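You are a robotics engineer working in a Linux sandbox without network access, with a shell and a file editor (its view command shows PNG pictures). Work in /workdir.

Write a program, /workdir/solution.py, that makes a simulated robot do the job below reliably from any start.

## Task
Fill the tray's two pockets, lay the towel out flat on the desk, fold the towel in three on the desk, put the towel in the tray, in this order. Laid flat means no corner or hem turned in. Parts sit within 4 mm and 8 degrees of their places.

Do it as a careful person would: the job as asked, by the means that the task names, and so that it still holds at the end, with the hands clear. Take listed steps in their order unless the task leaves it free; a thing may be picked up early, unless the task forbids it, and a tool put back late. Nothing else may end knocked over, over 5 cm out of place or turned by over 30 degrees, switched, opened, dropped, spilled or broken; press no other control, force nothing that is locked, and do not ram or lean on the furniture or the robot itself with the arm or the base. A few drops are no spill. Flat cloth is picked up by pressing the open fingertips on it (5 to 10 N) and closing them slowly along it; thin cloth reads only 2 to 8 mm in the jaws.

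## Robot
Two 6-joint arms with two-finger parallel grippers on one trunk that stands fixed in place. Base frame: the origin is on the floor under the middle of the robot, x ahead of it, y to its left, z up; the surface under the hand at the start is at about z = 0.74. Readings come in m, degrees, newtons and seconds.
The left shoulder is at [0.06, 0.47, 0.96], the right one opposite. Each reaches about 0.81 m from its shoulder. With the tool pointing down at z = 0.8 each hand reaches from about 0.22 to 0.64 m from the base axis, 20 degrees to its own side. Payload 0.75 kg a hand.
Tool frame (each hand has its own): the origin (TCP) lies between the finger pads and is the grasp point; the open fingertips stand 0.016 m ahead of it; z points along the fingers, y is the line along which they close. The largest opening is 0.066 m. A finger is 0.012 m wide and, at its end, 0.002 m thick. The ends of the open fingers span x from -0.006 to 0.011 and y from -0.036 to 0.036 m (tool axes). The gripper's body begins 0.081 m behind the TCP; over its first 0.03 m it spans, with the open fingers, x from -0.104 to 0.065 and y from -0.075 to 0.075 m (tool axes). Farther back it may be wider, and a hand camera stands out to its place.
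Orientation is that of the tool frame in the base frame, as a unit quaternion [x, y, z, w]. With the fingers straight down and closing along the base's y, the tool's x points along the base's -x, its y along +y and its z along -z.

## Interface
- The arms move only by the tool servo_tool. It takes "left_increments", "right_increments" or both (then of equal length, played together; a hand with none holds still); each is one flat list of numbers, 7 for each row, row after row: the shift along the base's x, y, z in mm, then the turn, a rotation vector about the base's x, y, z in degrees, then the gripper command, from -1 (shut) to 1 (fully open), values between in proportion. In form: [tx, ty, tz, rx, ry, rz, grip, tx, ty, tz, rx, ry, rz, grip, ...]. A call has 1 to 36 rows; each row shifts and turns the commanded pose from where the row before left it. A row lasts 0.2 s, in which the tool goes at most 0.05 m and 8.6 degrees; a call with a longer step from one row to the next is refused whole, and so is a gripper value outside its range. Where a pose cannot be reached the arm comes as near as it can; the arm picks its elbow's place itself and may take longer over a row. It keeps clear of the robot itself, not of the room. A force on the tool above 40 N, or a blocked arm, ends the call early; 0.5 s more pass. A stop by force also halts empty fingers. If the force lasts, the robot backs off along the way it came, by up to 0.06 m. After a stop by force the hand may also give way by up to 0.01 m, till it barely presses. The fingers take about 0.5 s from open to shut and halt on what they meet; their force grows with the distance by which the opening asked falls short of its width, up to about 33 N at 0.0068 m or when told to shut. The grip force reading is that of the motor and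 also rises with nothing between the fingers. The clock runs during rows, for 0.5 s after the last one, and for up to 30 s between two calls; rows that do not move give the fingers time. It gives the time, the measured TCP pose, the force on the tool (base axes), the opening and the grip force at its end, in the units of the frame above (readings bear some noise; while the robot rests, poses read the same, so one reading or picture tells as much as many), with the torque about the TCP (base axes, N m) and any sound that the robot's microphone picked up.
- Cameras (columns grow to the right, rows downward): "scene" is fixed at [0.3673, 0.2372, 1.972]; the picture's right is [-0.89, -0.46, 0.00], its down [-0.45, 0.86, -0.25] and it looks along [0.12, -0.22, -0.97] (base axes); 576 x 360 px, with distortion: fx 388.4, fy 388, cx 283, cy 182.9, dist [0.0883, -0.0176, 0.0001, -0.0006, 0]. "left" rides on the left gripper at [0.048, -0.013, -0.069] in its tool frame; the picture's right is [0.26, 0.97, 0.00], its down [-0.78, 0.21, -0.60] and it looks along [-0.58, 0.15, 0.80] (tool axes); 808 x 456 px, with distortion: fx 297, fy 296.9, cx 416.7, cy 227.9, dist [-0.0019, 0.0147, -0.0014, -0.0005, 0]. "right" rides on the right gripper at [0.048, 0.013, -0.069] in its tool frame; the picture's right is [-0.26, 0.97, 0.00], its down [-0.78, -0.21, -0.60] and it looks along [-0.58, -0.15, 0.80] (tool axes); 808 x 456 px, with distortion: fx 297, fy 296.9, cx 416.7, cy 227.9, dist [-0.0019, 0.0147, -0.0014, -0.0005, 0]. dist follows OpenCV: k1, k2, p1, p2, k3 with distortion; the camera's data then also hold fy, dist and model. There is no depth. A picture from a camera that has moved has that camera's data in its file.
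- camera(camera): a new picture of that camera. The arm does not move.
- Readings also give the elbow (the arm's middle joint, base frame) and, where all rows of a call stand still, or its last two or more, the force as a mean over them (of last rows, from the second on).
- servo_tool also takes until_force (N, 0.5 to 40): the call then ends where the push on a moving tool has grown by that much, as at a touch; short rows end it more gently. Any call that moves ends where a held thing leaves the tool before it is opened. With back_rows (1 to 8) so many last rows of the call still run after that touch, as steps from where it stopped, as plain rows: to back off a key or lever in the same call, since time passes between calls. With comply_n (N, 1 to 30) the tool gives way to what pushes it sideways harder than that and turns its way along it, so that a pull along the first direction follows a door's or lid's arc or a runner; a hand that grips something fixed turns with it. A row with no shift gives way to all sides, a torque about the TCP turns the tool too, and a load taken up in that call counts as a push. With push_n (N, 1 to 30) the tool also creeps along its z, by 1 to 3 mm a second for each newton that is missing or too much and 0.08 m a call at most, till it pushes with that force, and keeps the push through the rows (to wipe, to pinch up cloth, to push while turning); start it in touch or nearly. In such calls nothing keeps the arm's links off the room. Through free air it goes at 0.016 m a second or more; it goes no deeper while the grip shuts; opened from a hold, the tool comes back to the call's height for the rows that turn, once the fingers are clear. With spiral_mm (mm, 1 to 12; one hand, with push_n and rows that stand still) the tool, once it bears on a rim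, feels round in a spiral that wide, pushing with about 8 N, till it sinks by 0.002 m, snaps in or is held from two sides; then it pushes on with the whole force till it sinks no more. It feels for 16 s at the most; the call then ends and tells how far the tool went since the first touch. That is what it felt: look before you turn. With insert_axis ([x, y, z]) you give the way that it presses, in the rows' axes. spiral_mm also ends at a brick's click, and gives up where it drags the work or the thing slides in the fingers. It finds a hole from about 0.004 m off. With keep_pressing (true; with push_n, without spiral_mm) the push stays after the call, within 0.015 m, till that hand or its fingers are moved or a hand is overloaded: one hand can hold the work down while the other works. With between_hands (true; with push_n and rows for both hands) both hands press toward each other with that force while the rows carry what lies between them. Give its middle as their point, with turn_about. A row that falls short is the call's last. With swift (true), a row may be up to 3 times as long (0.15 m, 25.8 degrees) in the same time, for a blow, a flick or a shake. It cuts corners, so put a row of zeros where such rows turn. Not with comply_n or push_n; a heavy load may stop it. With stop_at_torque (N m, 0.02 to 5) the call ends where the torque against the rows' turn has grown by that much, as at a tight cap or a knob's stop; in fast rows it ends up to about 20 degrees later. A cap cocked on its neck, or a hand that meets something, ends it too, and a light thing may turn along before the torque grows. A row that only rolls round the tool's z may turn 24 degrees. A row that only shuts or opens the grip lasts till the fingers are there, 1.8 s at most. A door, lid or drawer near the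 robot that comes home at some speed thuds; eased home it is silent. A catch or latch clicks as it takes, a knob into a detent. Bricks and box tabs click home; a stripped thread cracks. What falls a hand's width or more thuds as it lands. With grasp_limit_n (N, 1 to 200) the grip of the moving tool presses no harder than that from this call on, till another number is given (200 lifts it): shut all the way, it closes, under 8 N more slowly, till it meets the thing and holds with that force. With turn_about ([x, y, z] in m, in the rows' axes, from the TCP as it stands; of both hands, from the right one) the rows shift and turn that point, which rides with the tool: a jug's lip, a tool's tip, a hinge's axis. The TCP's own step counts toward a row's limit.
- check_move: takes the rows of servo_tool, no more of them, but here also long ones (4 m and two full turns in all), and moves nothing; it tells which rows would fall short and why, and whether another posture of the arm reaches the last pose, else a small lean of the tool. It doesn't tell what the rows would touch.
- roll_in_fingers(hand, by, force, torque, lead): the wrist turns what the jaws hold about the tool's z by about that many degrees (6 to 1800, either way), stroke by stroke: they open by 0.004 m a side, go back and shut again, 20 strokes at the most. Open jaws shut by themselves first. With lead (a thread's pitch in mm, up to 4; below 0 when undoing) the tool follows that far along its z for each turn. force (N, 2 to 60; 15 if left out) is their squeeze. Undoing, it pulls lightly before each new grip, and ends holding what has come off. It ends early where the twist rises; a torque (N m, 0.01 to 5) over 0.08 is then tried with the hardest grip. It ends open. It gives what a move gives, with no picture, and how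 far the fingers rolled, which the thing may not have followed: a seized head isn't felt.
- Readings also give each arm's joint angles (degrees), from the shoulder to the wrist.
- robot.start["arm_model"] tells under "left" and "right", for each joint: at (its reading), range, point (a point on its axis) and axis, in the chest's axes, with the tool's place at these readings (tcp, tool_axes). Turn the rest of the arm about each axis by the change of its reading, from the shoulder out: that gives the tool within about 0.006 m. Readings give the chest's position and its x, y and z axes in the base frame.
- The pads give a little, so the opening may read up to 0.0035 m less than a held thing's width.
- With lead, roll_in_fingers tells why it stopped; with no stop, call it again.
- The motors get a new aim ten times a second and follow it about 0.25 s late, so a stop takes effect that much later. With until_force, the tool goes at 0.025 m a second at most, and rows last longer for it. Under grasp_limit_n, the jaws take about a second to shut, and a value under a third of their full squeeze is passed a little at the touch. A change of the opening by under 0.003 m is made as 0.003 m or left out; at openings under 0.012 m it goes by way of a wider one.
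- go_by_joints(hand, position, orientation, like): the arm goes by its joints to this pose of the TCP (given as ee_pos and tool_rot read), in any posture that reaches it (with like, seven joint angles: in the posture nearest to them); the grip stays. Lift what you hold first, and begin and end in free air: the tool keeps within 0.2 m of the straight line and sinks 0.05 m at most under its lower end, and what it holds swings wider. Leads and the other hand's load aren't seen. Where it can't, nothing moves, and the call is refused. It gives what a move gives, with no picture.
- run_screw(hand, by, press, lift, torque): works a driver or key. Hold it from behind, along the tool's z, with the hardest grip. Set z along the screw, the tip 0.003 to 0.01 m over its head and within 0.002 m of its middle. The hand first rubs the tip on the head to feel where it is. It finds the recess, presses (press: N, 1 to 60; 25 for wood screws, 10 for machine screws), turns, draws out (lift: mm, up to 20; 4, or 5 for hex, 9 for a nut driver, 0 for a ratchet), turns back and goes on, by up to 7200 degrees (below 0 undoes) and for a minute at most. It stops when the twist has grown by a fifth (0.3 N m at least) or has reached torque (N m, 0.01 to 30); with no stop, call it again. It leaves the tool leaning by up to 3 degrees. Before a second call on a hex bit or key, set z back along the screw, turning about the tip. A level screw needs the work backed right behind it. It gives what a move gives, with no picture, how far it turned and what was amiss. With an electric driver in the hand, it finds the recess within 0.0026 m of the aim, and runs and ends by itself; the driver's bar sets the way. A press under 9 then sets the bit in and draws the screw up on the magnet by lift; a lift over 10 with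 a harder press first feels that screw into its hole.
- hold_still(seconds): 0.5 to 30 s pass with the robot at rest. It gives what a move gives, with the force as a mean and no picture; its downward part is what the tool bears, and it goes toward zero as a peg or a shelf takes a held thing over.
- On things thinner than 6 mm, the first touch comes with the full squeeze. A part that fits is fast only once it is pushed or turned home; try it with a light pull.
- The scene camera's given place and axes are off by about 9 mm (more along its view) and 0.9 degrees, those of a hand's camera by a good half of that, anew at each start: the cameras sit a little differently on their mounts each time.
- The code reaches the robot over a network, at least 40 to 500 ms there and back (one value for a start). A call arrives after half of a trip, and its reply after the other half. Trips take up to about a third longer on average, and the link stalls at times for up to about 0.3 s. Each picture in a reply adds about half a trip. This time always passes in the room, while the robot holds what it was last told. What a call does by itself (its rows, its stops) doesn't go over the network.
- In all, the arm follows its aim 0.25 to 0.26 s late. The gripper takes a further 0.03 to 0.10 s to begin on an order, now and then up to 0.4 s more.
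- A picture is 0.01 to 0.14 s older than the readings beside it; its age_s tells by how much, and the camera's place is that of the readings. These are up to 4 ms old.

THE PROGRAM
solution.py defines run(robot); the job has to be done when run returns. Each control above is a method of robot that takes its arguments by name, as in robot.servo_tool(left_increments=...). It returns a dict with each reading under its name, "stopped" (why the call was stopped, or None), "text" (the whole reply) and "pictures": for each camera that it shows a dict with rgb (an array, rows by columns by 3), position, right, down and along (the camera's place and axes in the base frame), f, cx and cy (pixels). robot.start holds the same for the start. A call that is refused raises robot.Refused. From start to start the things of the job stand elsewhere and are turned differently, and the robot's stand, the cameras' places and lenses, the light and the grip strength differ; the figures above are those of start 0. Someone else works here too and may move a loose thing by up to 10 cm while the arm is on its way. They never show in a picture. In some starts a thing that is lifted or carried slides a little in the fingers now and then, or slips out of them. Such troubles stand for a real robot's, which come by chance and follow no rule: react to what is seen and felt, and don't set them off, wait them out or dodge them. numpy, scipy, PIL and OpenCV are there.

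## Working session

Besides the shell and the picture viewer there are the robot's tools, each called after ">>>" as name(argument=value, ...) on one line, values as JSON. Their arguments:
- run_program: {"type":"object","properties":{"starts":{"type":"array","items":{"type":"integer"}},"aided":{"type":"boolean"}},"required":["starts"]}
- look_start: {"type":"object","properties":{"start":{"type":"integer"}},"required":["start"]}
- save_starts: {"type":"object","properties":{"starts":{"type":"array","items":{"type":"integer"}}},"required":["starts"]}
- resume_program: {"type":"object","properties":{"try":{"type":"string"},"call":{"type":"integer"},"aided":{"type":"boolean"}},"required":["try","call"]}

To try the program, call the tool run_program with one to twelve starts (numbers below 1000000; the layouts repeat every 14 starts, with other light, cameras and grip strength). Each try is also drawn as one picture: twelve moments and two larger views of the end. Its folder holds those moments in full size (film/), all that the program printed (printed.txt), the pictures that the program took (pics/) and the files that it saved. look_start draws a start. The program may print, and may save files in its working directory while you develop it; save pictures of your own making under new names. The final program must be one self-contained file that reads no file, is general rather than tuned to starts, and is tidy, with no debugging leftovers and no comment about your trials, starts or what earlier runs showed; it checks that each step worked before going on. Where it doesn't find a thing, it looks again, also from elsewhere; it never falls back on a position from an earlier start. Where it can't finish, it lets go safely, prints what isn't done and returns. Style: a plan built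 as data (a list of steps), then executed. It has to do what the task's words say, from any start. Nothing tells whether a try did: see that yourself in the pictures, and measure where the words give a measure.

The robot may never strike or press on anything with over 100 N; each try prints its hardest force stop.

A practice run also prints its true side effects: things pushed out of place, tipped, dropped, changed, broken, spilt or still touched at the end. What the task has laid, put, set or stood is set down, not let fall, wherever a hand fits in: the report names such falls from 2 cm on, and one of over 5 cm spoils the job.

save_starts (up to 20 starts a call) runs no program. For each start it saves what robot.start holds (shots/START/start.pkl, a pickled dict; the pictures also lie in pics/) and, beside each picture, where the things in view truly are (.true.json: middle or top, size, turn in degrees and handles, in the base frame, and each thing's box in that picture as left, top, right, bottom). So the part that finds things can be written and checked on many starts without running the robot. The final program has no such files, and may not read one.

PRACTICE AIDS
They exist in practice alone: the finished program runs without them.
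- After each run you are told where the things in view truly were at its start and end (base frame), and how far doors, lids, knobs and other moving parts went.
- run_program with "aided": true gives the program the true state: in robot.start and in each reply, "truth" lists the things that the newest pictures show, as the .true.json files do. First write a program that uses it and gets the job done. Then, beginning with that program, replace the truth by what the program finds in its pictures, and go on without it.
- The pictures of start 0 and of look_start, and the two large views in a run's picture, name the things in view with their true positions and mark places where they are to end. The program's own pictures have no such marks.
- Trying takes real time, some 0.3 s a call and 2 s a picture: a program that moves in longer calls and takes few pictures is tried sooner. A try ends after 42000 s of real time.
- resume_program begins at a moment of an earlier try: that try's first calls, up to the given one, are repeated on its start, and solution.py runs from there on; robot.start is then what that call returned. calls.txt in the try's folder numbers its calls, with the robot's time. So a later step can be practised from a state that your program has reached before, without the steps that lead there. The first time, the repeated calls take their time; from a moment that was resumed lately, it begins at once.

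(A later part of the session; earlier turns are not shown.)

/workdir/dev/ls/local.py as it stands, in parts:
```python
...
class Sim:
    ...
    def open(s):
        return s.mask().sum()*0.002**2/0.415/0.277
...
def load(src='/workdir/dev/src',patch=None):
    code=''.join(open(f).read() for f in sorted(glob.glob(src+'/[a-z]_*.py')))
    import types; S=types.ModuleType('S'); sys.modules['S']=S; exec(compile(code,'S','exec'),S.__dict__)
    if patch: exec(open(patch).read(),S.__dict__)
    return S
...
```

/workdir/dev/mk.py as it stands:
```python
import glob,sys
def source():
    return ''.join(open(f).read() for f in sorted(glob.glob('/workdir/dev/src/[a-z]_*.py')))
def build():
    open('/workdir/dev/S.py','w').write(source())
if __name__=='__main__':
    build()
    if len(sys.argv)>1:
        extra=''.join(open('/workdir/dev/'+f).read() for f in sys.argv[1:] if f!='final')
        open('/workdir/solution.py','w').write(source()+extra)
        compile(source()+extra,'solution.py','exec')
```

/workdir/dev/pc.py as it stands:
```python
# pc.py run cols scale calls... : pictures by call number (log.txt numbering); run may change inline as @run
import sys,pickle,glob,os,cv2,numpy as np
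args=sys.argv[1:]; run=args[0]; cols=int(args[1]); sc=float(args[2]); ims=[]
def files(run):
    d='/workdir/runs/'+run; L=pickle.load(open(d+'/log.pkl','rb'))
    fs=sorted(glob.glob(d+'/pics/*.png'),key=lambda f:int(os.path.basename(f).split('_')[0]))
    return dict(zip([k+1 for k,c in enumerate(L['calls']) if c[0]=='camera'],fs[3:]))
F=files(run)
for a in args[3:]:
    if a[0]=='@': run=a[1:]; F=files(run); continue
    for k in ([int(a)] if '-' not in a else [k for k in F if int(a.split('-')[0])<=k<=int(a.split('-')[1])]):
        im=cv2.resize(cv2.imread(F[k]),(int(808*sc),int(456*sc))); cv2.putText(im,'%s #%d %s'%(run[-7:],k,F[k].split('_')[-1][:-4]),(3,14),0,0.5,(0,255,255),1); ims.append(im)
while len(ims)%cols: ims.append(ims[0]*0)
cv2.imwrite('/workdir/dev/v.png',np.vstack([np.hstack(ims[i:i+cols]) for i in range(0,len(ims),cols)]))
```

```bash
cd /workdir && python3 - <<'E'
import pickle,glob,os,cv2,numpy as np
ims=[]
for s in (113,114,115,116,117,118,119,120,121,122,123,125):
    d='runs/021_start%d'%s; L=pickle.load(open(d+'/log.pkl','rb'))
    fs=sorted(glob.glob(d+'/pics/*.png'),key=lambda f:int(os.path.basename(f).split('_')[0]))
    F=dict(zip([k+1 for k,c in enumerate(L['calls']) if c[0]=='camera'],fs[3:]))
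    ks=[v['call'] for v in L['views'] if 'lies_in_tray' in v['stack']]
    im=cv2.imread(F[ks[0]])[0:300,170:720]; im=cv2.resize(im,None,fx=0.85,fy=0.85); cv2.putText(im,'%d #%d'%(s,ks[0]),(3,14),0,0.5,(0,255,255),1); ims.append(im)
cv2.imwrite('dev/v.png',np.vstack([np.hstack(ims[i:i+3]) for i in range(0,12,3)]))
E
grep -hE "lies_in_tray|outline \['right', 'right'\]" runs/021_start*/log.txt | cut -c1-200
```

```text
 355.8 #191   outline ['right', 'right'] area 0.37 c [ 0.479 -0.333] L [273. 271.] W [149. 145.] stray 11 guess 6 flat False corners (344,-261 a95 b2) (339,-406 a90 b2) (617,-260 a91 b2) (610,-408 a86
 355.8 #191  < lies_in_tray  = True rim [-0.108 -0.074] [0.176 0.08 ] TRUE [[-0.11, -0.072], [0.165, -0.077], [0.174, 0.073], [-0.103, 0.073]] [0.5s]
 458.4 #198   outline ['right', 'right'] area 0.38 c [ 0.488 -0.339] L [270. 270.] W [150. 141.] stray 13 guess 10 flat False corners (354,-268 a95 b4) (352,-409 a87 b14) (624,-260 a92 b2) (621,-409 a
 458.4 #198  < lies_in_tray  = True rim [-0.099 -0.085] [0.188 0.081] TRUE [[-0.1, -0.074], [0.171, -0.069], [0.175, 0.076], [-0.094, 0.071]] [0.7s]
 627.7 #318   outline ['right', 'right'] area 0.35 c [ 0.466 -0.325] L [264. 246.] W [122. 147.] stray 23 guess 8 flat False corners (333,-263 a97 b2) (354,-409 a91 b7) (597,-266 a106 b3) (599,-387 a8
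 627.7 #318  < lies_in_tray  = False rim [-0.111 -0.074] [0.171 0.094] TRUE [[-0.092, -0.078], [0.161, -0.053], [0.156, 0.068], [-0.108, 0.073]] [0.6s]
 634.0 #324  outline ['right', 'right'] area 0.35 c [ 0.466 -0.324] L [265. 246.] W [121. 147.] stray 23 guess 9 flat False corners (333,-264 a98 b3) (354,-409 a92 b7) (598,-266 a107 b3) (599,-387 a84
 553.6 #286   outline ['right', 'right'] area 0.37 c [ 0.495 -0.334] L [268. 272.] W [146. 147.] stray 14 guess 10 flat False corners (366,-255 a93 b5) (356,-401 a94 b4) (633,-260 a80 b9) (628,-406 a1
 553.6 #286  < lies_in_tray  = True rim [-0.102 -0.088] [0.188 0.078] TRUE [[-0.103, -0.073], [0.172, -0.075], [0.181, 0.068], [-0.089, 0.073]] [0.7s]
 386.4 #203   outline ['right', 'right'] area 0.37 c [ 0.491 -0.337] L [268. 273.] W [130. 147.] stray 24 guess 10 flat False corners (366,-253 a88 b9) (350,-399 a93 b5) (634,-276 a92 b5) (623,-406 a1
 386.4 #203  < lies_in_tray  = True rim [-0.098 -0.088] [0.193 0.088] TRUE [[0.17, -0.073], [0.189, 0.062], [-0.082, 0.079], [-0.099, -0.063]] [0.7s]
 369.1 #190   outline ['right', 'right'] area 0.37 c [ 0.49  -0.336] L [266. 268.] W [144. 145.] stray 17 guess 13 flat False corners (362,-256 a92 b4) (356,-401 a98 b6) (628,-261 a85 b5) (623,-405 a1
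 369.1 #190  < lies_in_tray  = True rim [-0.095 -0.085] [0.189 0.082] TRUE [[-0.101, -0.069], [0.168, -0.068], [0.178, 0.072], [-0.09, 0.077]] [0.6s]
 324.5 #188   outline ['right', 'right'] area 0.37 c [ 0.419 -0.321] L [274. 265.] W [125. 153.] stray 16 guess 8 flat False corners (280,-253 a88 b7) (297,-405 a91 b5) (554,-260 a101 b5) (561,-385 a9
 324.5 #188  < lies_in_tray  = True rim [-0.118 -0.071] [0.167 0.093] TRUE [[-0.104, -0.075], [0.167, -0.057], [0.16, 0.07], [-0.113, 0.082]] [0.6s]
 443.8 #216   outline ['right', 'right'] area 0.37 c [ 0.427 -0.325] L [270. 268.] W [147. 151.] stray 8 guess 4 flat False corners (298,-247 a88 b7) (288,-397 a85 b5) (567,-258 a86 b6) (556,-404 a95 
 443.8 #216  < lies_in_tray  = True rim [-0.109 -0.073] [0.177 0.088] TRUE [[0.165, -0.075], [0.176, 0.072], [-0.096, 0.086], [-0.106, -0.065]] [0.7s]
 423.6 #223   outline ['right', 'right'] area 0.38 c [ 0.489 -0.334] L [277. 268.] W [149. 140.] stray 13 guess 13 flat False corners (353,-255 a86 b9) (349,-395 a94 b5) (630,-267 a84 b7) (616,-415 a9
 423.6 #223  < lies_in_tray  = True rim [-0.1   -0.087] [0.19  0.087] TRUE [[0.17, -0.077], [0.186, 0.068], [-0.089, 0.082], [-0.101, -0.062]] [0.7s]
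 448.4 #208   outline ['right', 'right'] area 0.36 c [ 0.486 -0.327] L [274. 269.] W [141. 144.] stray 12 guess 6 flat False corners (351,-258 a93 b3) (347,-402 a88 b0) (625,-258 a84 b6) (616,-399 a90
 448.4 #208  < lies_in_tray  = True rim [-0.099 -0.068] [0.184 0.085] TRUE [[-0.096, -0.064], [0.172, -0.067], [0.18, 0.075], [-0.094, 0.08]] [0.6s]
 404.4 #196   outline ['right', 'right'] area 0.39 c [ 0.489 -0.336] L [270. 274.] W [151. 155.] stray 9 guess 10 flat False corners (352,-265 a96 b1) (352,-420 a89 b3) (622,-255 a94 b6) (627,-406 a97
 404.4 #196  < lies_in_tray  = True rim [-0.094 -0.091] [0.19  0.079] TRUE [[-0.09, -0.091], [0.182, -0.071], [0.178, 0.072], [-0.091, 0.066]] [0.7s]
 534.8 #292   outline ['right', 'right'] area 0.37 c [ 0.538 -0.38 ] L [273. 269.] W [151. 142.] stray 12 guess 12 flat False corners (405,-303 a91 b5) (398,-445 a91 b5) (678,-311 a84 b7) (666,-461 a9
 534.8 #292  < lies_in_tray  = True rim [-0.103 -0.085] [0.185 0.082] TRUE [[0.166, -0.077], [0.181, 0.07], [-0.093, 0.077], [-0.105, -0.067]] [0.7s]
```

View /workdir/dev/v.png

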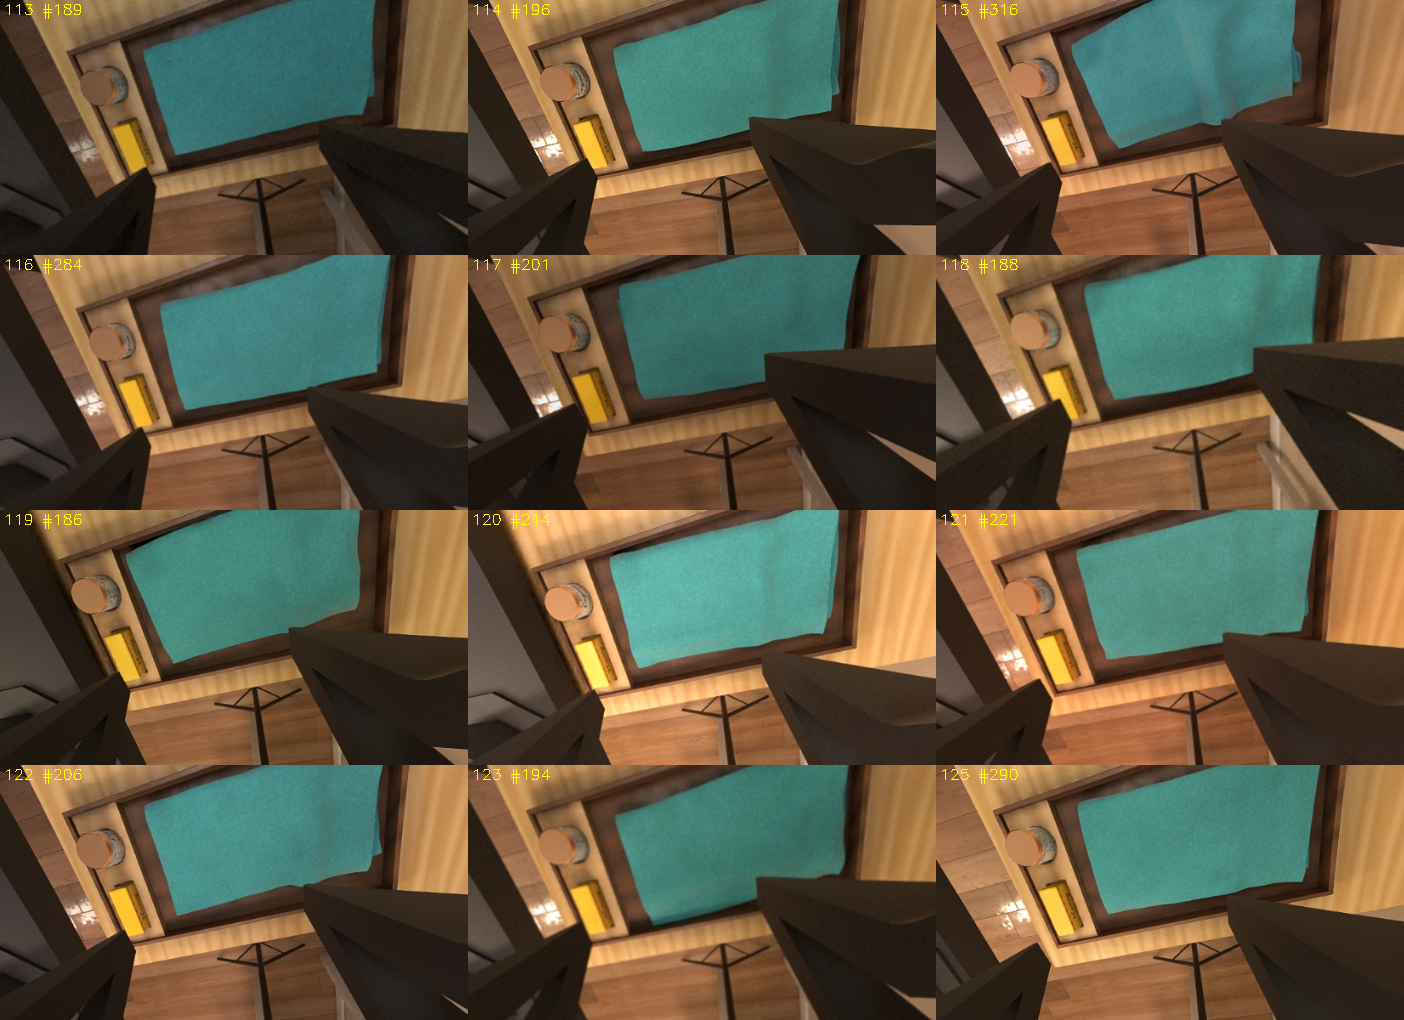

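```bash
cd /workdir && ls runs/021_start125/o*neigh* runs/021_start115/o1[23]* runs/021_start116/o1[2-8]*; python3 dev/pc.py 021_start125 3 0.6 140 145-147 178 183-185 215 220-224 @021_start115 121 124-127 136-138; sed -n '/#140 UPPER/,/#152/p' runs/021_start125/log.txt | cut -c1-260
```

```text
runs/021_start115/o121_take_neighbour.png
runs/021_start115/o126_take_neighbour.png
runs/021_start115/o128_take_neighbour.png
runs/021_start115/o138_flatten.png
runs/021_start116/o124_take_neighbour.png
runs/021_start116/o126_take_neighbour.png
runs/021_start116/o136_flatten.png
runs/021_start116/o142_take_corner.png
runs/021_start116/o145_take_corner.png
runs/021_start116/o155_take_tail.png
runs/021_start116/o157_take_tail.png
runs/021_start116/o163_take_neighbour.png
runs/021_start116/o170_take_neighbour.png
runs/021_start116/o172_take_neighbour.png
runs/021_start116/o182_flatten.png
runs/021_start116/o188_take_corner.png
runs/021_start125/o140_take_neighbour.png
runs/021_start125/o147_take_neighbour.png
runs/021_start125/o178_take_neighbour.png
runs/021_start125/o185_take_neighbour.png
runs/021_start125/o215_take_neighbour.png
runs/021_start125/o222_take_neighbour.png
runs/021_start125/o224_take_neighbour.png
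```

View /workdir/dev/v.png

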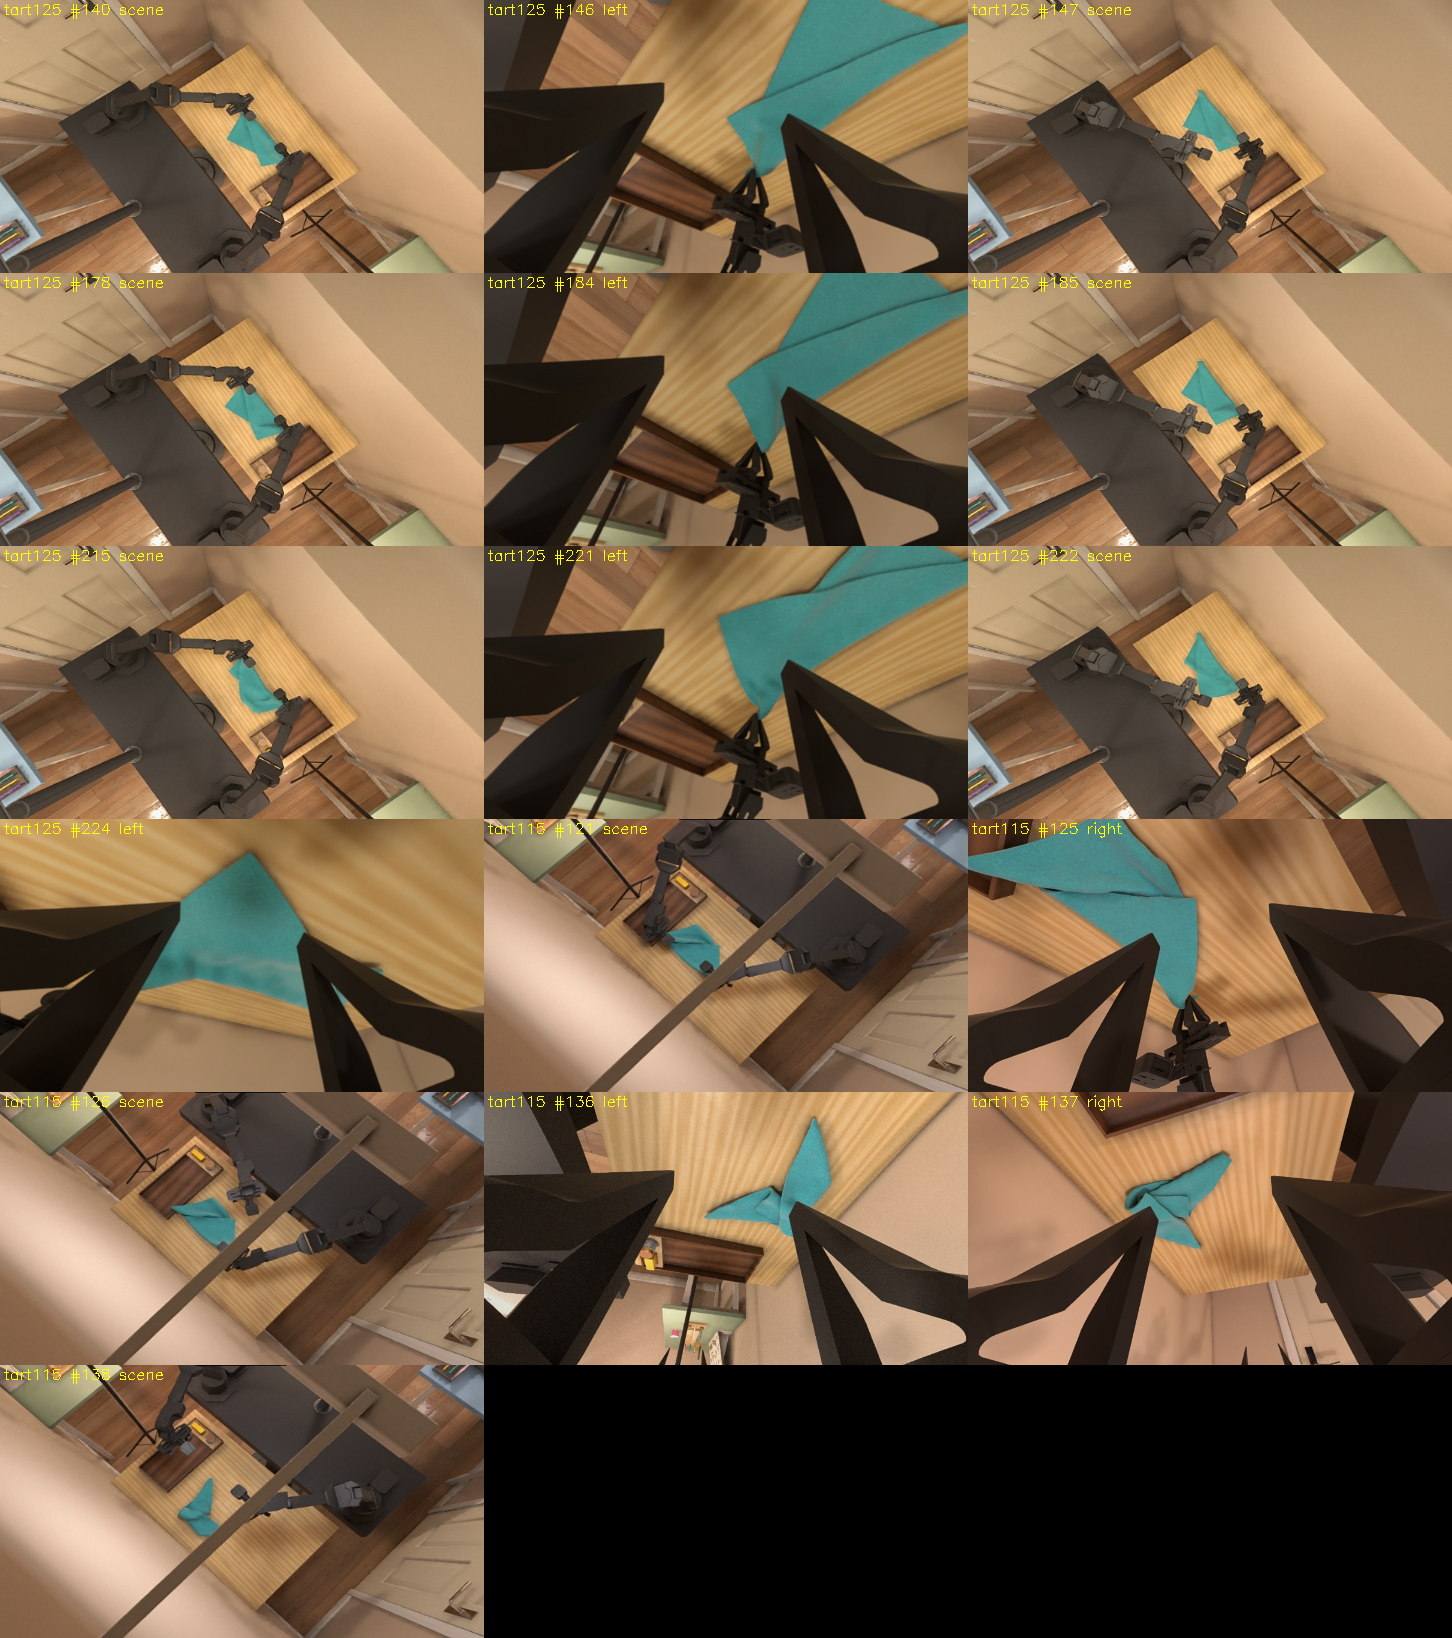

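```bash
cd /workdir && for s in 113 114 115 116 117 118 119 120 121 122 123 125; do awk -v s=$s '/UPPER/{u=$4;n=0;on=1;print s,$2,$4,substr($0,index($0,"[["))} on&&/TOWEL/&&!/UPPER/{n++; if(n==1)print "      ",$2,substr($0,index($0,"[["))} on&&/pressed/{print "        ",substr($0,1,130); on=0} /Could not/{on=0}' runs/021_start$s/log.txt; done | sed -E 's/ +/ /g' | cut -c1-170; cat dev/rp.py
```

```text
113 #118 left [[0.559, -0.281, 0.813], [0.363, -0.155, 0.743], [0.554, 0.167, 0.821], [0.356, 0.054, 0.747]]
 #123 [[0.579, -0.282, 0.786], [0.363, -0.155, 0.743], [0.561, 0.161, 0.809], [0.358, 0.055, 0.746]]
 227.3 #127 pressed right [ 0.385 0.043 0.753 -4.21 17.951 -1.321] deeper 4.0 miss [0.7 1.3 8.3] F [-5.8, -11.1, 9.3]
114 #124 left [[0.549, -0.283, 0.81], [0.372, -0.154, 0.746], [0.563, 0.173, 0.805], [0.347, 0.054, 0.746]]
 #129 [[0.551, -0.271, 0.809], [0.372, -0.154, 0.746], [0.565, 0.166, 0.793], [0.347, 0.054, 0.746]]
 296.0 #134 pressed right [ 0.378 0.042 0.753 -8.029 13.863 -1.955] deeper 3.9 miss [ 3.5 -0.1 9.1] F [-4.8, -8.4, 12.3]
115 #121 left [[0.561, -0.265, 0.82], [0.432, -0.144, 0.743], [0.555, 0.165, 0.792], [0.405, -0.002, 0.743]]
 #126 [[0.584, -0.259, 0.807], [0.431, -0.142, 0.743], [0.559, 0.146, 0.788], [0.411, 0.001, 0.743]]
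 226.7 #130 pressed right [ 0.439 -0.004 0.753 -12.807 7.801 -1.773] deeper 3.9 miss [ 2.3 -1.6 8.4] F [-5.0, -6.4, 9.7]
115 #205 right [[0.565, -0.272, 0.808], [0.426, -0.172, 0.743], [0.557, 0.148, 0.787], [0.44, -0.039, 0.744]]
 #212 [[0.572, -0.152, 0.802], [0.433, -0.07, 0.746], [0.569, 0.29, 0.743], [0.437, 0.064, 0.746]]
 430.5 #216 pressed left [ 0.417 -0.047 0.753 -3.474 23.956 -1.454] deeper 4.0 miss [ 0.2 -0.6 6.9] F [-6.2, 8.5, 7.4]
115 #413 left [[0.543, -0.304, 0.803], [0.379, -0.16, 0.743], [0.567, 0.181, 0.807], [0.394, 0.007, 0.743]]
 #418 [[0.574, -0.297, 0.748], [0.379, -0.159, 0.743], [0.573, 0.168, 0.802], [0.395, 0.007, 0.743]]
 858.3 #422 pressed right [ 0.423 0.003 0.752 -8.899 5.928 -0.928] deeper 4.0 miss [ 1.8 -0.5 5.7] F [1.6, 2.0, 7.2]
116 #119 left [[0.52, -0.299, 0.776], [0.416, -0.18, 0.743], [0.551, 0.164, 0.79], [0.354, 0.059, 0.743]]
 #124 [[0.521, -0.282, 0.749], [0.417, -0.179, 0.743], [0.554, 0.142, 0.78], [0.36, 0.061, 0.743]]
 223.8 #128 pressed right [ 0.393 0.054 0.753 0.063 18. 0.02 ] deeper 4.0 miss [ 2.5 -2.4 7.9] F [-6.8, -12.6, 9.3]
116 #163 right [[0.547, 0.165, 0.817], [0.359, 0.039, 0.749], [0.559, -0.292, 0.793], [0.376, -0.183, 0.743]]
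 #170 [[0.554, 0.29, 0.766], [0.356, 0.142, 0.749], [0.564, -0.168, 0.781], [0.383, -0.083, 0.743]]
 327.7 #174 pressed left [ 0.412 -0.062 0.753 -13.961 23.291 -5.79 ] deeper 4.0 miss [ 1.8 -1.6 7.4] F [-3.7, 6.8, 7.2]
116 #209 left [[0.548, 0.158, 0.798], [0.366, -0.012, 0.743], [0.545, -0.286, 0.814], [0.351, -0.156, 0.743]]
 #214 [[0.56, 0.144, 0.801], [0.371, -0.007, 0.743], [0.613, -0.225, 0.755], [0.352, -0.153, 0.743]]
 421.3 #219 pressed right [ 0.414 -0.002 0.752 -5.141 0. 0. ] deeper 4.0 miss [ 0.3 -3.1 8.1] F [-7.6, -8.6, 11.8]
117 #114 left [[0.555, -0.276, 0.808], [0.37, -0.188, 0.743], [0.556, 0.16, 0.787], [0.348, 0.056, 0.745]]
 #119 [[0.55, -0.275, 0.801], [0.37, -0.187, 0.743], [0.562, 0.146, 0.786], [0.356, 0.062, 0.745]]
 221.9 #123 pressed right [ 0.384 0.037 0.75 -64.137 -6.107 12.598] deeper 3.8 miss [ 0.9 -1.3 6. ] F [-7.2, -10.9, 8.7]
118 #116 left [[0.549, -0.265, 0.811], [0.339, -0.143, 0.746], [0.546, 0.165, 0.79], [0.378, 0.039, 0.743]]
 #121 [[0.567, -0.265, 0.789], [0.338, -0.139, 0.746], [0.549, 0.148, 0.783], [0.376, 0.043, 0.743]]
 231.8 #125 pressed right [ 0.407 0.04 0.753 -6.323 17.891 -1.982] deeper 4.0 miss [1.9 1. 8.7] F [-2.7, -4.7, 8.8]
119 #114 left [[0.552, -0.282, 0.813], [0.368, -0.155, 0.743], [0.562, 0.179, 0.804], [0.355, 0.059, 0.743]]
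 #119 [[0.558, -0.269, 0.819], [0.372, -0.158, 0.743], [0.566, 0.167, 0.792], [0.359, 0.059, 0.743]]
 205.4 #123 pressed right [ 0.388 0.047 0.753 -1.268 13.997 -0.31 ] deeper 4.0 miss [ 1.2 -1.4 7.5] F [-5.7, -10.3, 7.3]
120 #140 left [[0.555, -0.283, 0.805], [0.376, -0.161, 0.747], [0.558, 0.173, 0.807], [0.362, 0.062, 0.743]]
 #145 [[0.556, -0.278, 0.807], [0.376, -0.161, 0.747], [0.561, 0.161, 0.802], [0.37, 0.063, 0.743]]
 296.2 #149 pressed right [ 0.393 0.051 0.753 5.499 15.926 1.533] deeper 4.0 miss [ 2.5 -0.9 7.5] F [-7.2, -14.2, 8.5]
121 #147 right [[0.35, -0.145, 0.745], [0.558, -0.276, 0.804], [0.365, 0.059, 0.743], [0.566, 0.171, 0.804]]
 #154 [[0.345, -0.05, 0.745], [0.563, -0.153, 0.79], [0.358, 0.167, 0.743], [0.573, 0.289, 0.766]]
 296.0 #158 pressed left [ 0.369 -0.04 0.753 12.583 11.712 2.614] deeper 4.0 miss [2.5 1.2 5.8] F [-2.9, 4.6, 10.6]
122 #123 left [[0.536, -0.265, 0.793], [0.402, -0.185, 0.745], [0.563, 0.165, 0.803], [0.368, 0.055, 0.743]]
 #128 [[0.528, -0.282, 0.749], [0.405, -0.184, 0.745], [0.568, 0.155, 0.795], [0.371, 0.057, 0.743]]
 276.1 #132 pressed right [ 0.398 0.044 0.753 -4.74 19.932 -1.653] deeper 4.0 miss [ 1.6 -0.6 6.4] F [-6.8, -10.6, 10.0]
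123 #122 left [[0.558, -0.284, 0.811], [0.36, -0.143, 0.748], [0.57, 0.175, 0.799], [0.367, 0.042, 0.745]]
 #127 [[0.573, -0.278, 0.785], [0.35, -0.135, 0.748], [0.573, 0.162, 0.793], [0.37, 0.044, 0.745]]
 261.4 #131 pressed right [ 0.399 0.039 0.753 -4.342 13.96 -1.06 ] deeper 4.0 miss [ 3.1 -0.4 7.2] F [-5.9, -8.9, 8.7]
125 #140 right [[0.434, -0.205, 0.743], [0.541, -0.225, 0.775], [0.379, 0.044, 0.743], [0.555, 0.164, 0.816]]
 #147 [[0.441, -0.101, 0.743], [0.544, -0.104, 0.787], [0.374, 0.148, 0.743], [0.573, 0.275, 0.762]]
125 #178 right [[0.415, -0.197, 0.743], [0.545, -0.242, 0.783], [0.391, 0.077, 0.743], [0.549, 0.166, 0.809]]
 #185 [[0.43, -0.092, 0.743], [0.552, -0.115, 0.789], [0.387, 0.184, 0.743], [0.579, 0.287, 0.753]]
125 #215 right [[0.444, -0.146, 0.743], [0.552, -0.274, 0.811], [0.49, 0.108, 0.746], [0.548, 0.164, 0.812]]
 #222 [[0.359, -0.045, 0.743], [0.559, -0.157, 0.795], [0.443, 0.189, 0.743], [0.581, 0.298, 0.759]]
 412.3 #226 pressed left [ 0.388 -0.031 0.753 8.599 13.843 2.093] deeper 4.0 miss [0.1 3.3 2.4] F [-6.1, 12.8, 8.1]
# replay helpers: recorded calls + pictures of a run
import pickle,glob,json,cv2,numpy as np,sys,os,copy
sys.path.insert(0,'/workdir/dev')
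import mk; mk.build()
from S import *
import S
np.set_printoptions(precision=3,suppress=True,linewidth=200)
class Rec:
    def __init__(s,run):
        s.dir='/workdir/runs/'+run; L=pickle.load(open(s.dir+'/log.pkl','rb')); s.calls=L['calls']; s.views=L['views']
        files=sorted(glob.glob(s.dir+'/pics/*.png'),key=lambda f:int(os.path.basename(f).split('_')[0]))
        s.start=dict(L['start']); s.start['pictures']={}
        for f in files[:3]:
            n=f[:-4].split('_')[-1]; p=json.load(open(f[:-4]+'.json')); p['rgb']=cv2.imread(f)[...,::-1]; s.start['pictures'][n]=p
        s.files=dict(zip([k for k,c in enumerate(s.calls) if c[0]=='camera'],files[3:])); s.k=0
    class Refused(Exception): pass
    def reply(s,k):
        r=dict(s.calls[k][2])
        if k in s.files:
            n=s.calls[k][1]['camera']; assert n in s.files[k]
            r['pictures']={n:dict(r['pictures'][n],rgb=cv2.imread(s.files[k])[...,::-1])}
        return r
    def next(s,name):
        assert s.calls[s.k][0]==name,(s.k,name); s.k+=1; return s.reply(s.k-1)
    def servo_tool(s,**k): return s.next('servo_tool')
    def camera(s,**k): return s.next('camera')
    def hold_still(s,**k): return s.next('hold_still')
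    def model_at(s,v):
        m=Model(s.start); m.state=v['state'].copy(); m.cov=v['cov'].astype(float); m.cov=(m.cov+m.cov.T)/2+1e-11*np.eye(len(m.cov)); m.gain=dict(v['gain']); return m
    def view(s,call,m=None):
        "view whose camera call has number `call` (1-based, as in log.txt)"
        v=next(v for v in s.views if v['call']==call); m=m or s.model_at(v)
        return m,m.view(v["name"],s.reply(call-1)["pictures"][v["name"]],*((v["arms"][v["name"]][1],v["width"]) if v["name"] in HANDS else ()))
    def truth(s,call,name): return next((t for t in s.calls[call-1][2].get('truth') or [] if name in t['name']),None)
```

```bash
cd /workdir && python3 dev/pc.py 021_start116 4 0.45 119 123 134 136 163 169 180 182 @021_start115 205 211 222 224 234 236 247 249 @021_start117 114 118 129 131; grep -E "outline \['left', 'right', 'scene'\]" runs/021_start116/log.txt | sed -n 2,5p | cut -c1-220;  sed -n '/#152 > fold_near/,/> fold_far/p' runs/021_start122/log.txt | cut -c1-330
```

```text
 246.4 #136  outline ['left', 'right', 'scene'] area 0.56 c [0.549 0.01 ] L [293. 345.] W [211. 185.] stray 33 guess 4 flat False corners (423,116 a80 b1) (349,-53 a87 b4) (716,110 a90 b8) (691,-100 a69 b11)
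 251.3 #142  outline ['left', 'right', 'scene'] area 0.56 c [0.547 0.01 ] L [290. 347.] W [212. 186.] stray 34 guess 3 flat False corners (424,116 a76 b3) (348,-53 a88 b3) (714,109 a85 b13) (692,-102 a76 b4)
 346.1 #182  outline ['left', 'right', 'scene'] area 0.72 c [ 0.543 -0.008] L [376. 408.] W [189. 177.] stray 60 guess 2 flat False corners (349,100 a90 b2) (368,-76 a124 b1) (725,82 a87 b5) (775,-101 a52 b5)
 351.0 #188  outline ['left', 'right', 'scene'] area 0.72 c [ 0.543 -0.007] L [378. 406.] W [189. 177.] stray 60 guess 2 flat False corners (348,99 a91 b2) (369,-77 a125 b1) (726,84 a84 b5) (775,-99 a50 b7)
 325.2 #152 > fold_near_third 
 330.8 #155  outline ['left', 'right', 'scene', 'left', 'right'] area 1.02 c [ 0.485 -0.002] L [415. 412.] W [275. 270.] stray 7 guess 2 flat True corners (280,138 a89 b6) (275,-132 a91 b5) (694,131 a90 b3) (687,-144 a92 b2)
 330.8 #155      TOWEL open 1.0 top 0.752 [[0.274, -0.132, 0.744], [0.277, 0.139, 0.744], [0.692, 0.133, 0.743], [0.684, -0.147, 0.745]]
 335.6 #156  pressed left [  0.289   0.117   0.757 -91.147   4.759 -12.098] deeper 0.0 miss [-5.1  0.9  3. ] F [-5.4, 10.3, 20.5]
 335.6 #156  pressed right [ 0.285 -0.111  0.757 88.681  5.275 11.882] deeper 0.0 miss [-2.4 -1.4  2.4] F [-3.4, -7.7, 14.1]
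 337.3 #157  STOPPED stopped in row 4 (left hand): the force on the tool passed its limit at 43 N (the readings are from after the stop); the commanded pose is now the measured one
 341.2 #159  shut False left w 30.4 right w 29.7 span 0.231
 344.1 #163  outline ['left', 'right', 'scene'] area 1.01 c [ 0.47 -0.  ] L [408. 411.] W [277. 268.] stray 6 guess 2 flat True corners (264,137 a90 b4) (263,-131 a91 b4) (671,137 a92 b3) (673,-139 a90 b2)
 344.1 #163      TOWEL open 0.99 top 0.749 [[0.262, -0.131, 0.743], [0.261, 0.136, 0.743], [0.669, 0.139, 0.743], [0.671, -0.141, 0.745]]
 349.4 #166  outline ['left', 'right', 'scene', 'left', 'right'] area 1.00 c [ 0.471 -0.001] L [409. 411.] W [275. 266.] stray 7 guess 2 flat True corners (263,134 a91 b4) (263,-132 a92 b2) (672,136 a88 b4) (674,-139 a92 b2)
 349.4 #166      TOWEL open 0.99 top 0.749 [[0.262, -0.131, 0.743], [0.261, 0.136, 0.743], [0.669, 0.139, 0.743], [0.671, -0.141, 0.745]]
 354.2 #167  pressed left [  0.273   0.114   0.757 -89.639   5.075 -11.968] deeper 0.0 miss [-0.9  5.2  2.9] F [-5.2, 11.9, 18.0]
 354.2 #167  pressed right [ 0.272 -0.111  0.757 89.991  5.002 11.999] deeper 0.0 miss [-2.7 -4.7  2.1] F [-4.0, -11.5, 16.4]
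 357.6 #168  shut True left w 5.9 right w 4.3 span 0.223
 360.2 #170  outline ['scene'] area 0.78 c [ 0.393 -0.007] L [285. 289.] W [276. 319.] stray 56 guess 44 flat False corners (263,141 a94 b2) (262,-178 a75 b1) (548,133 a92 b3) (549,-142 a93 b1)
 360.2 #170      TOWEL open 0.78 top 0.931 [[0.243, -0.122, 0.915], [0.244, 0.123, 0.914], [0.548, 0.136, 0.743], [0.548, -0.143, 0.745]]
 369.2 #176  outline ['left', 'right', 'scene'] area 0.73 c [ 0.405 -0.004] L [288. 285.] W [279. 272.] stray 8 guess 2 flat False corners (261,134 a92 b4) (263,-139 a96 b3) (548,135 a90 b3) (549,-145 a95 b1)
 369.2 #176      TOWEL open 0.72 top 0.76 [[0.381, -0.128, 0.76], [0.376, 0.136, 0.757], [0.548, 0.136, 0.743], [0.548, -0.143, 0.745]]
 369.2 #176 > fold_far_third 
```

View /workdir/dev/v.png

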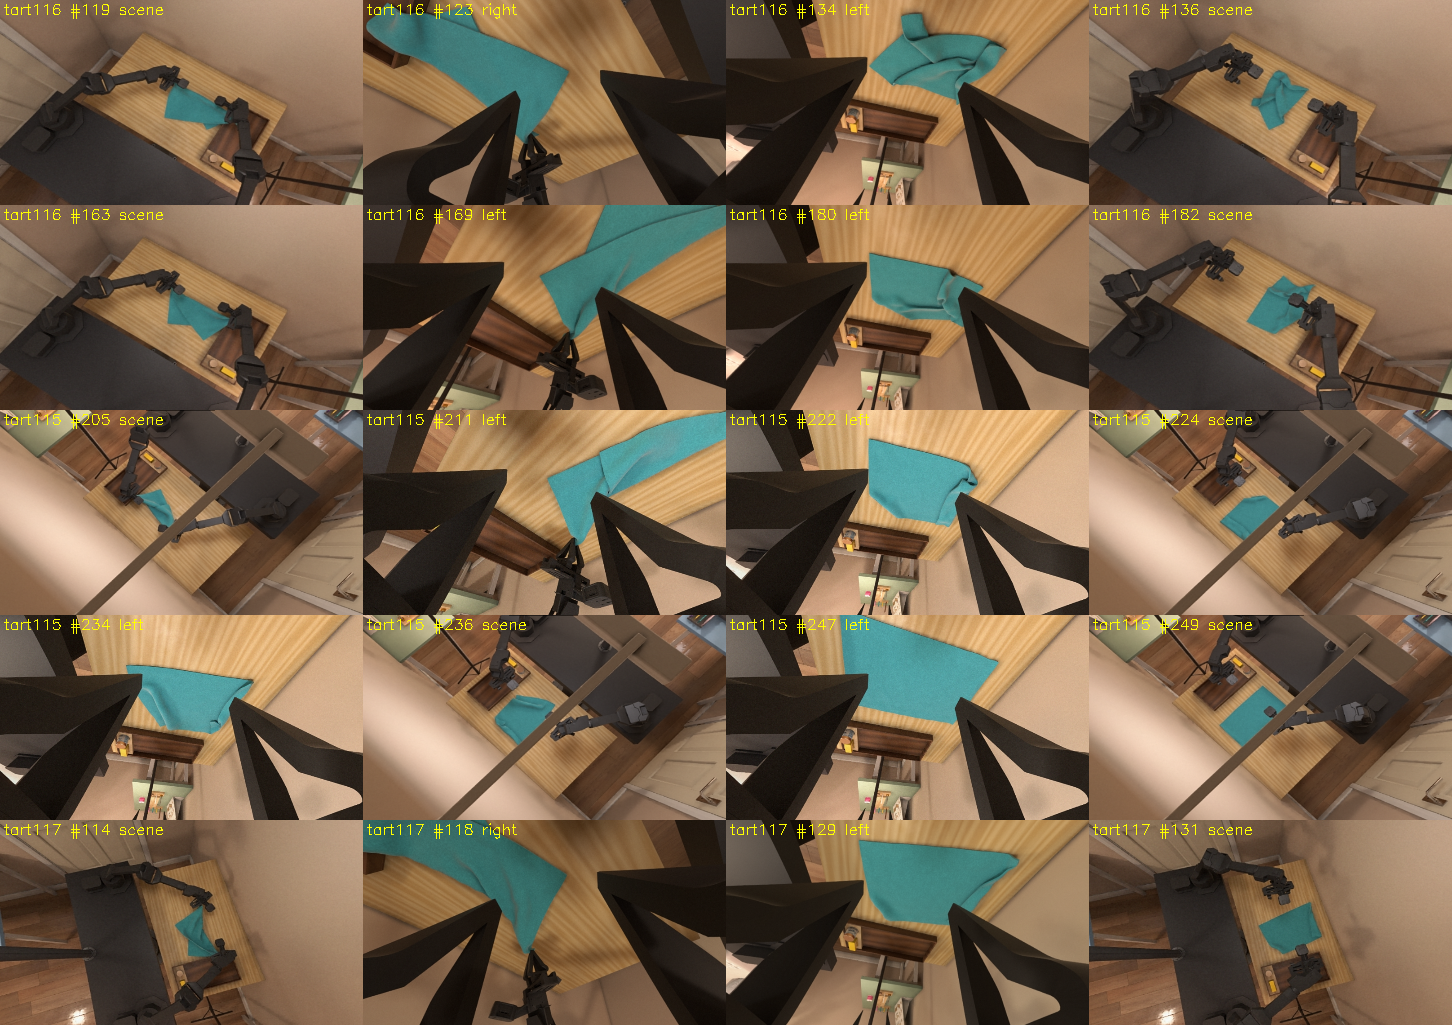

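```bash
cd /workdir && grep -hE "silhouette  right|hanging_off" runs/021_start*/log.txt | sed -E 's/ +/ /g' | cut -c1-230; python3 - <<'E'
import pickle,glob,os,cv2,numpy as np
ims=[]
for s in (113,114,115,116,117,118,119,120,121,122,123,125):
    d='runs/021_start%d'%s; L=pickle.load(open(d+'/log.pkl','rb'))
    fs=sorted(glob.glob(d+'/pics/*.png'),key=lambda f:int(os.path.basename(f).split('_')[0]))
    F=dict(zip([k+1 for k,c in enumerate(L['calls']) if c[0]=='camera'],fs[3:]))
    ks=[v['call'] for v in L['views'] if 'hanging_offsets' in v['stack']]
    im=cv2.imread(F[ks[0]])[140:456,250:490][::-1]; im=im.copy(); cv2.putText(im,'%d #%d'%(s,ks[0]),(3,14),0,0.5,(0,255,255),1); ims.append(im)
cv2.imwrite('dev/v.png',np.vstack([np.hstack(ims[i:i+6]) for i in range(0,12,6)]))
E
```

```text
 335.9 #184 < silhouette right = arr L 0.272 w 8.6 hand [ 0.336 -0.143 1.093] corners-hand [[0.043, -0.035, -0.004], [0.016, 0.011, -0.254], [-0.098, 0.021, -0.235], [-0.057, -0.035, 0.014]] [0.0s]
 335.9 #184 < hanging_offsets = [-0.002 -0.032] [0.0s]
 430.7 #191 < silhouette right = arr L 0.286 w 9.7 hand [ 0.338 -0.141 1.094] corners-hand [[0.043, -0.024, 0.004], [0.016, 0.025, -0.259], [-0.101, 0.083, -0.22], [-0.056, -0.017, 0.022]] [0.0s]
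 430.7 #191 < hanging_offsets = [-0.005 -0.037] [0.0s]
 608.0 #311 < silhouette right = arr L 0.268 w 6.6 hand [ 0.337 -0.142 1.094] corners-hand [[0.039, -0.035, -0.005], [0.011, -0.028, -0.26], [-0.115, -0.039, -0.225], [-0.042, -0.022, 0.025]] [0.0s]
 608.0 #311 < hanging_offsets = [-0.006 -0.045] [0.0s]
 532.9 #279 < silhouette right = arr L 0.274 w 10.9 hand [ 0.336 -0.144 1.094] corners-hand [[-0.09, 0.032, -0.239], [-0.073, -0.039, 0.007], [0.029, -0.037, 0.006], [0.024, -0.005, -0.252]] [0.0s]
 532.9 #279 < hanging_offsets = [-0.01 -0.02] [0.0s]
 360.6 #196 < silhouette right = arr L 0.252 w 8.6 hand [ 0.337 -0.143 1.093] corners-hand [[-0.067, -0.022, -0.015], [-0.051, -0.013, -0.247], [0.067, -0.019, -0.252], [0.039, -0.017, 0.02]] [0.0s]
 360.6 #196 < hanging_offsets = [-0.002 0.009] [0.0s]
 348.3 #183 < silhouette right = arr L 0.274 w 10.3 hand [ 0.335 -0.142 1.093] corners-hand [[0.044, -0.017, 0.001], [0.015, 0.019, -0.259], [-0.107, 0.032, -0.229], [-0.062, -0.032, 0.01]] [0.0s]
 348.3 #183 < hanging_offsets = [-0.008 -0.028] [0.0s]
 305.3 #181 < silhouette right = arr L 0.260 w 8.1 hand [ 0.337 -0.142 1.092] corners-hand [[0.034, -0.034, -0.001], [0.011, -0.033, -0.251], [-0.093, -0.058, -0.225], [-0.052, -0.033, 0.017]] [0.0s]
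 305.3 #181 < hanging_offsets = [-0.004 -0.031] [0.0s]
 422.0 #209 < silhouette right = arr L 0.290 w 8.6 hand [ 0.338 -0.144 1.094] corners-hand [[0.043, -0.033, 0.01], [0.031, 0.054, -0.246], [-0.084, 0.086, -0.223], [-0.065, -0.033, 0.009]] [0.0s]
 422.0 #209 < hanging_offsets = [-0.011 -0.025] [0.0s]
 398.7 #216 < silhouette right = arr L 0.274 w 11.1 hand [ 0.336 -0.138 1.092] corners-hand [[-0.096, 0.02, -0.236], [-0.05, -0.031, 0.013], [0.048, -0.01, 0.004], [0.031, 0.012, -0.264]] [0.0s]
 398.7 #216 < hanging_offsets = [-0.005 -0.025] [0.0s]
 425.3 #201 < silhouette right = arr L 0.294 w 13.9 hand [ 0.339 -0.145 1.089] corners-hand [[0.045, -0.02, 0.001], [0.016, 0.051, -0.259], [-0.071, 0.061, -0.239], [-0.065, -0.03, -0.001]] [0.0s]
 425.3 #201 < hanging_offsets = [-0.005 -0.016] [0.0s]
 382.6 #189 < silhouette right = arr L 0.312 w 8.9 hand [ 0.337 -0.142 1.092] corners-hand [[0.049, -0.031, -0.004], [0.01, 0.057, -0.256], [-0.11, 0.051, -0.225], [-0.053, -0.019, 0.027]] [0.0s]
 382.6 #189 < hanging_offsets = [-0.01 -0.032] [0.0s]
 515.9 #285 < silhouette right = arr L 0.282 w 9.4 hand [ 0.337 -0.143 1.095] corners-hand [[-0.082, 0.048, -0.237], [-0.063, -0.042, 0.005], [0.038, -0.027, 0.012], [0.037, 0.023, -0.248]] [0.0s]
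 515.9 #285 < hanging_offsets = [-0.012 -0.017] [0.0s]
```

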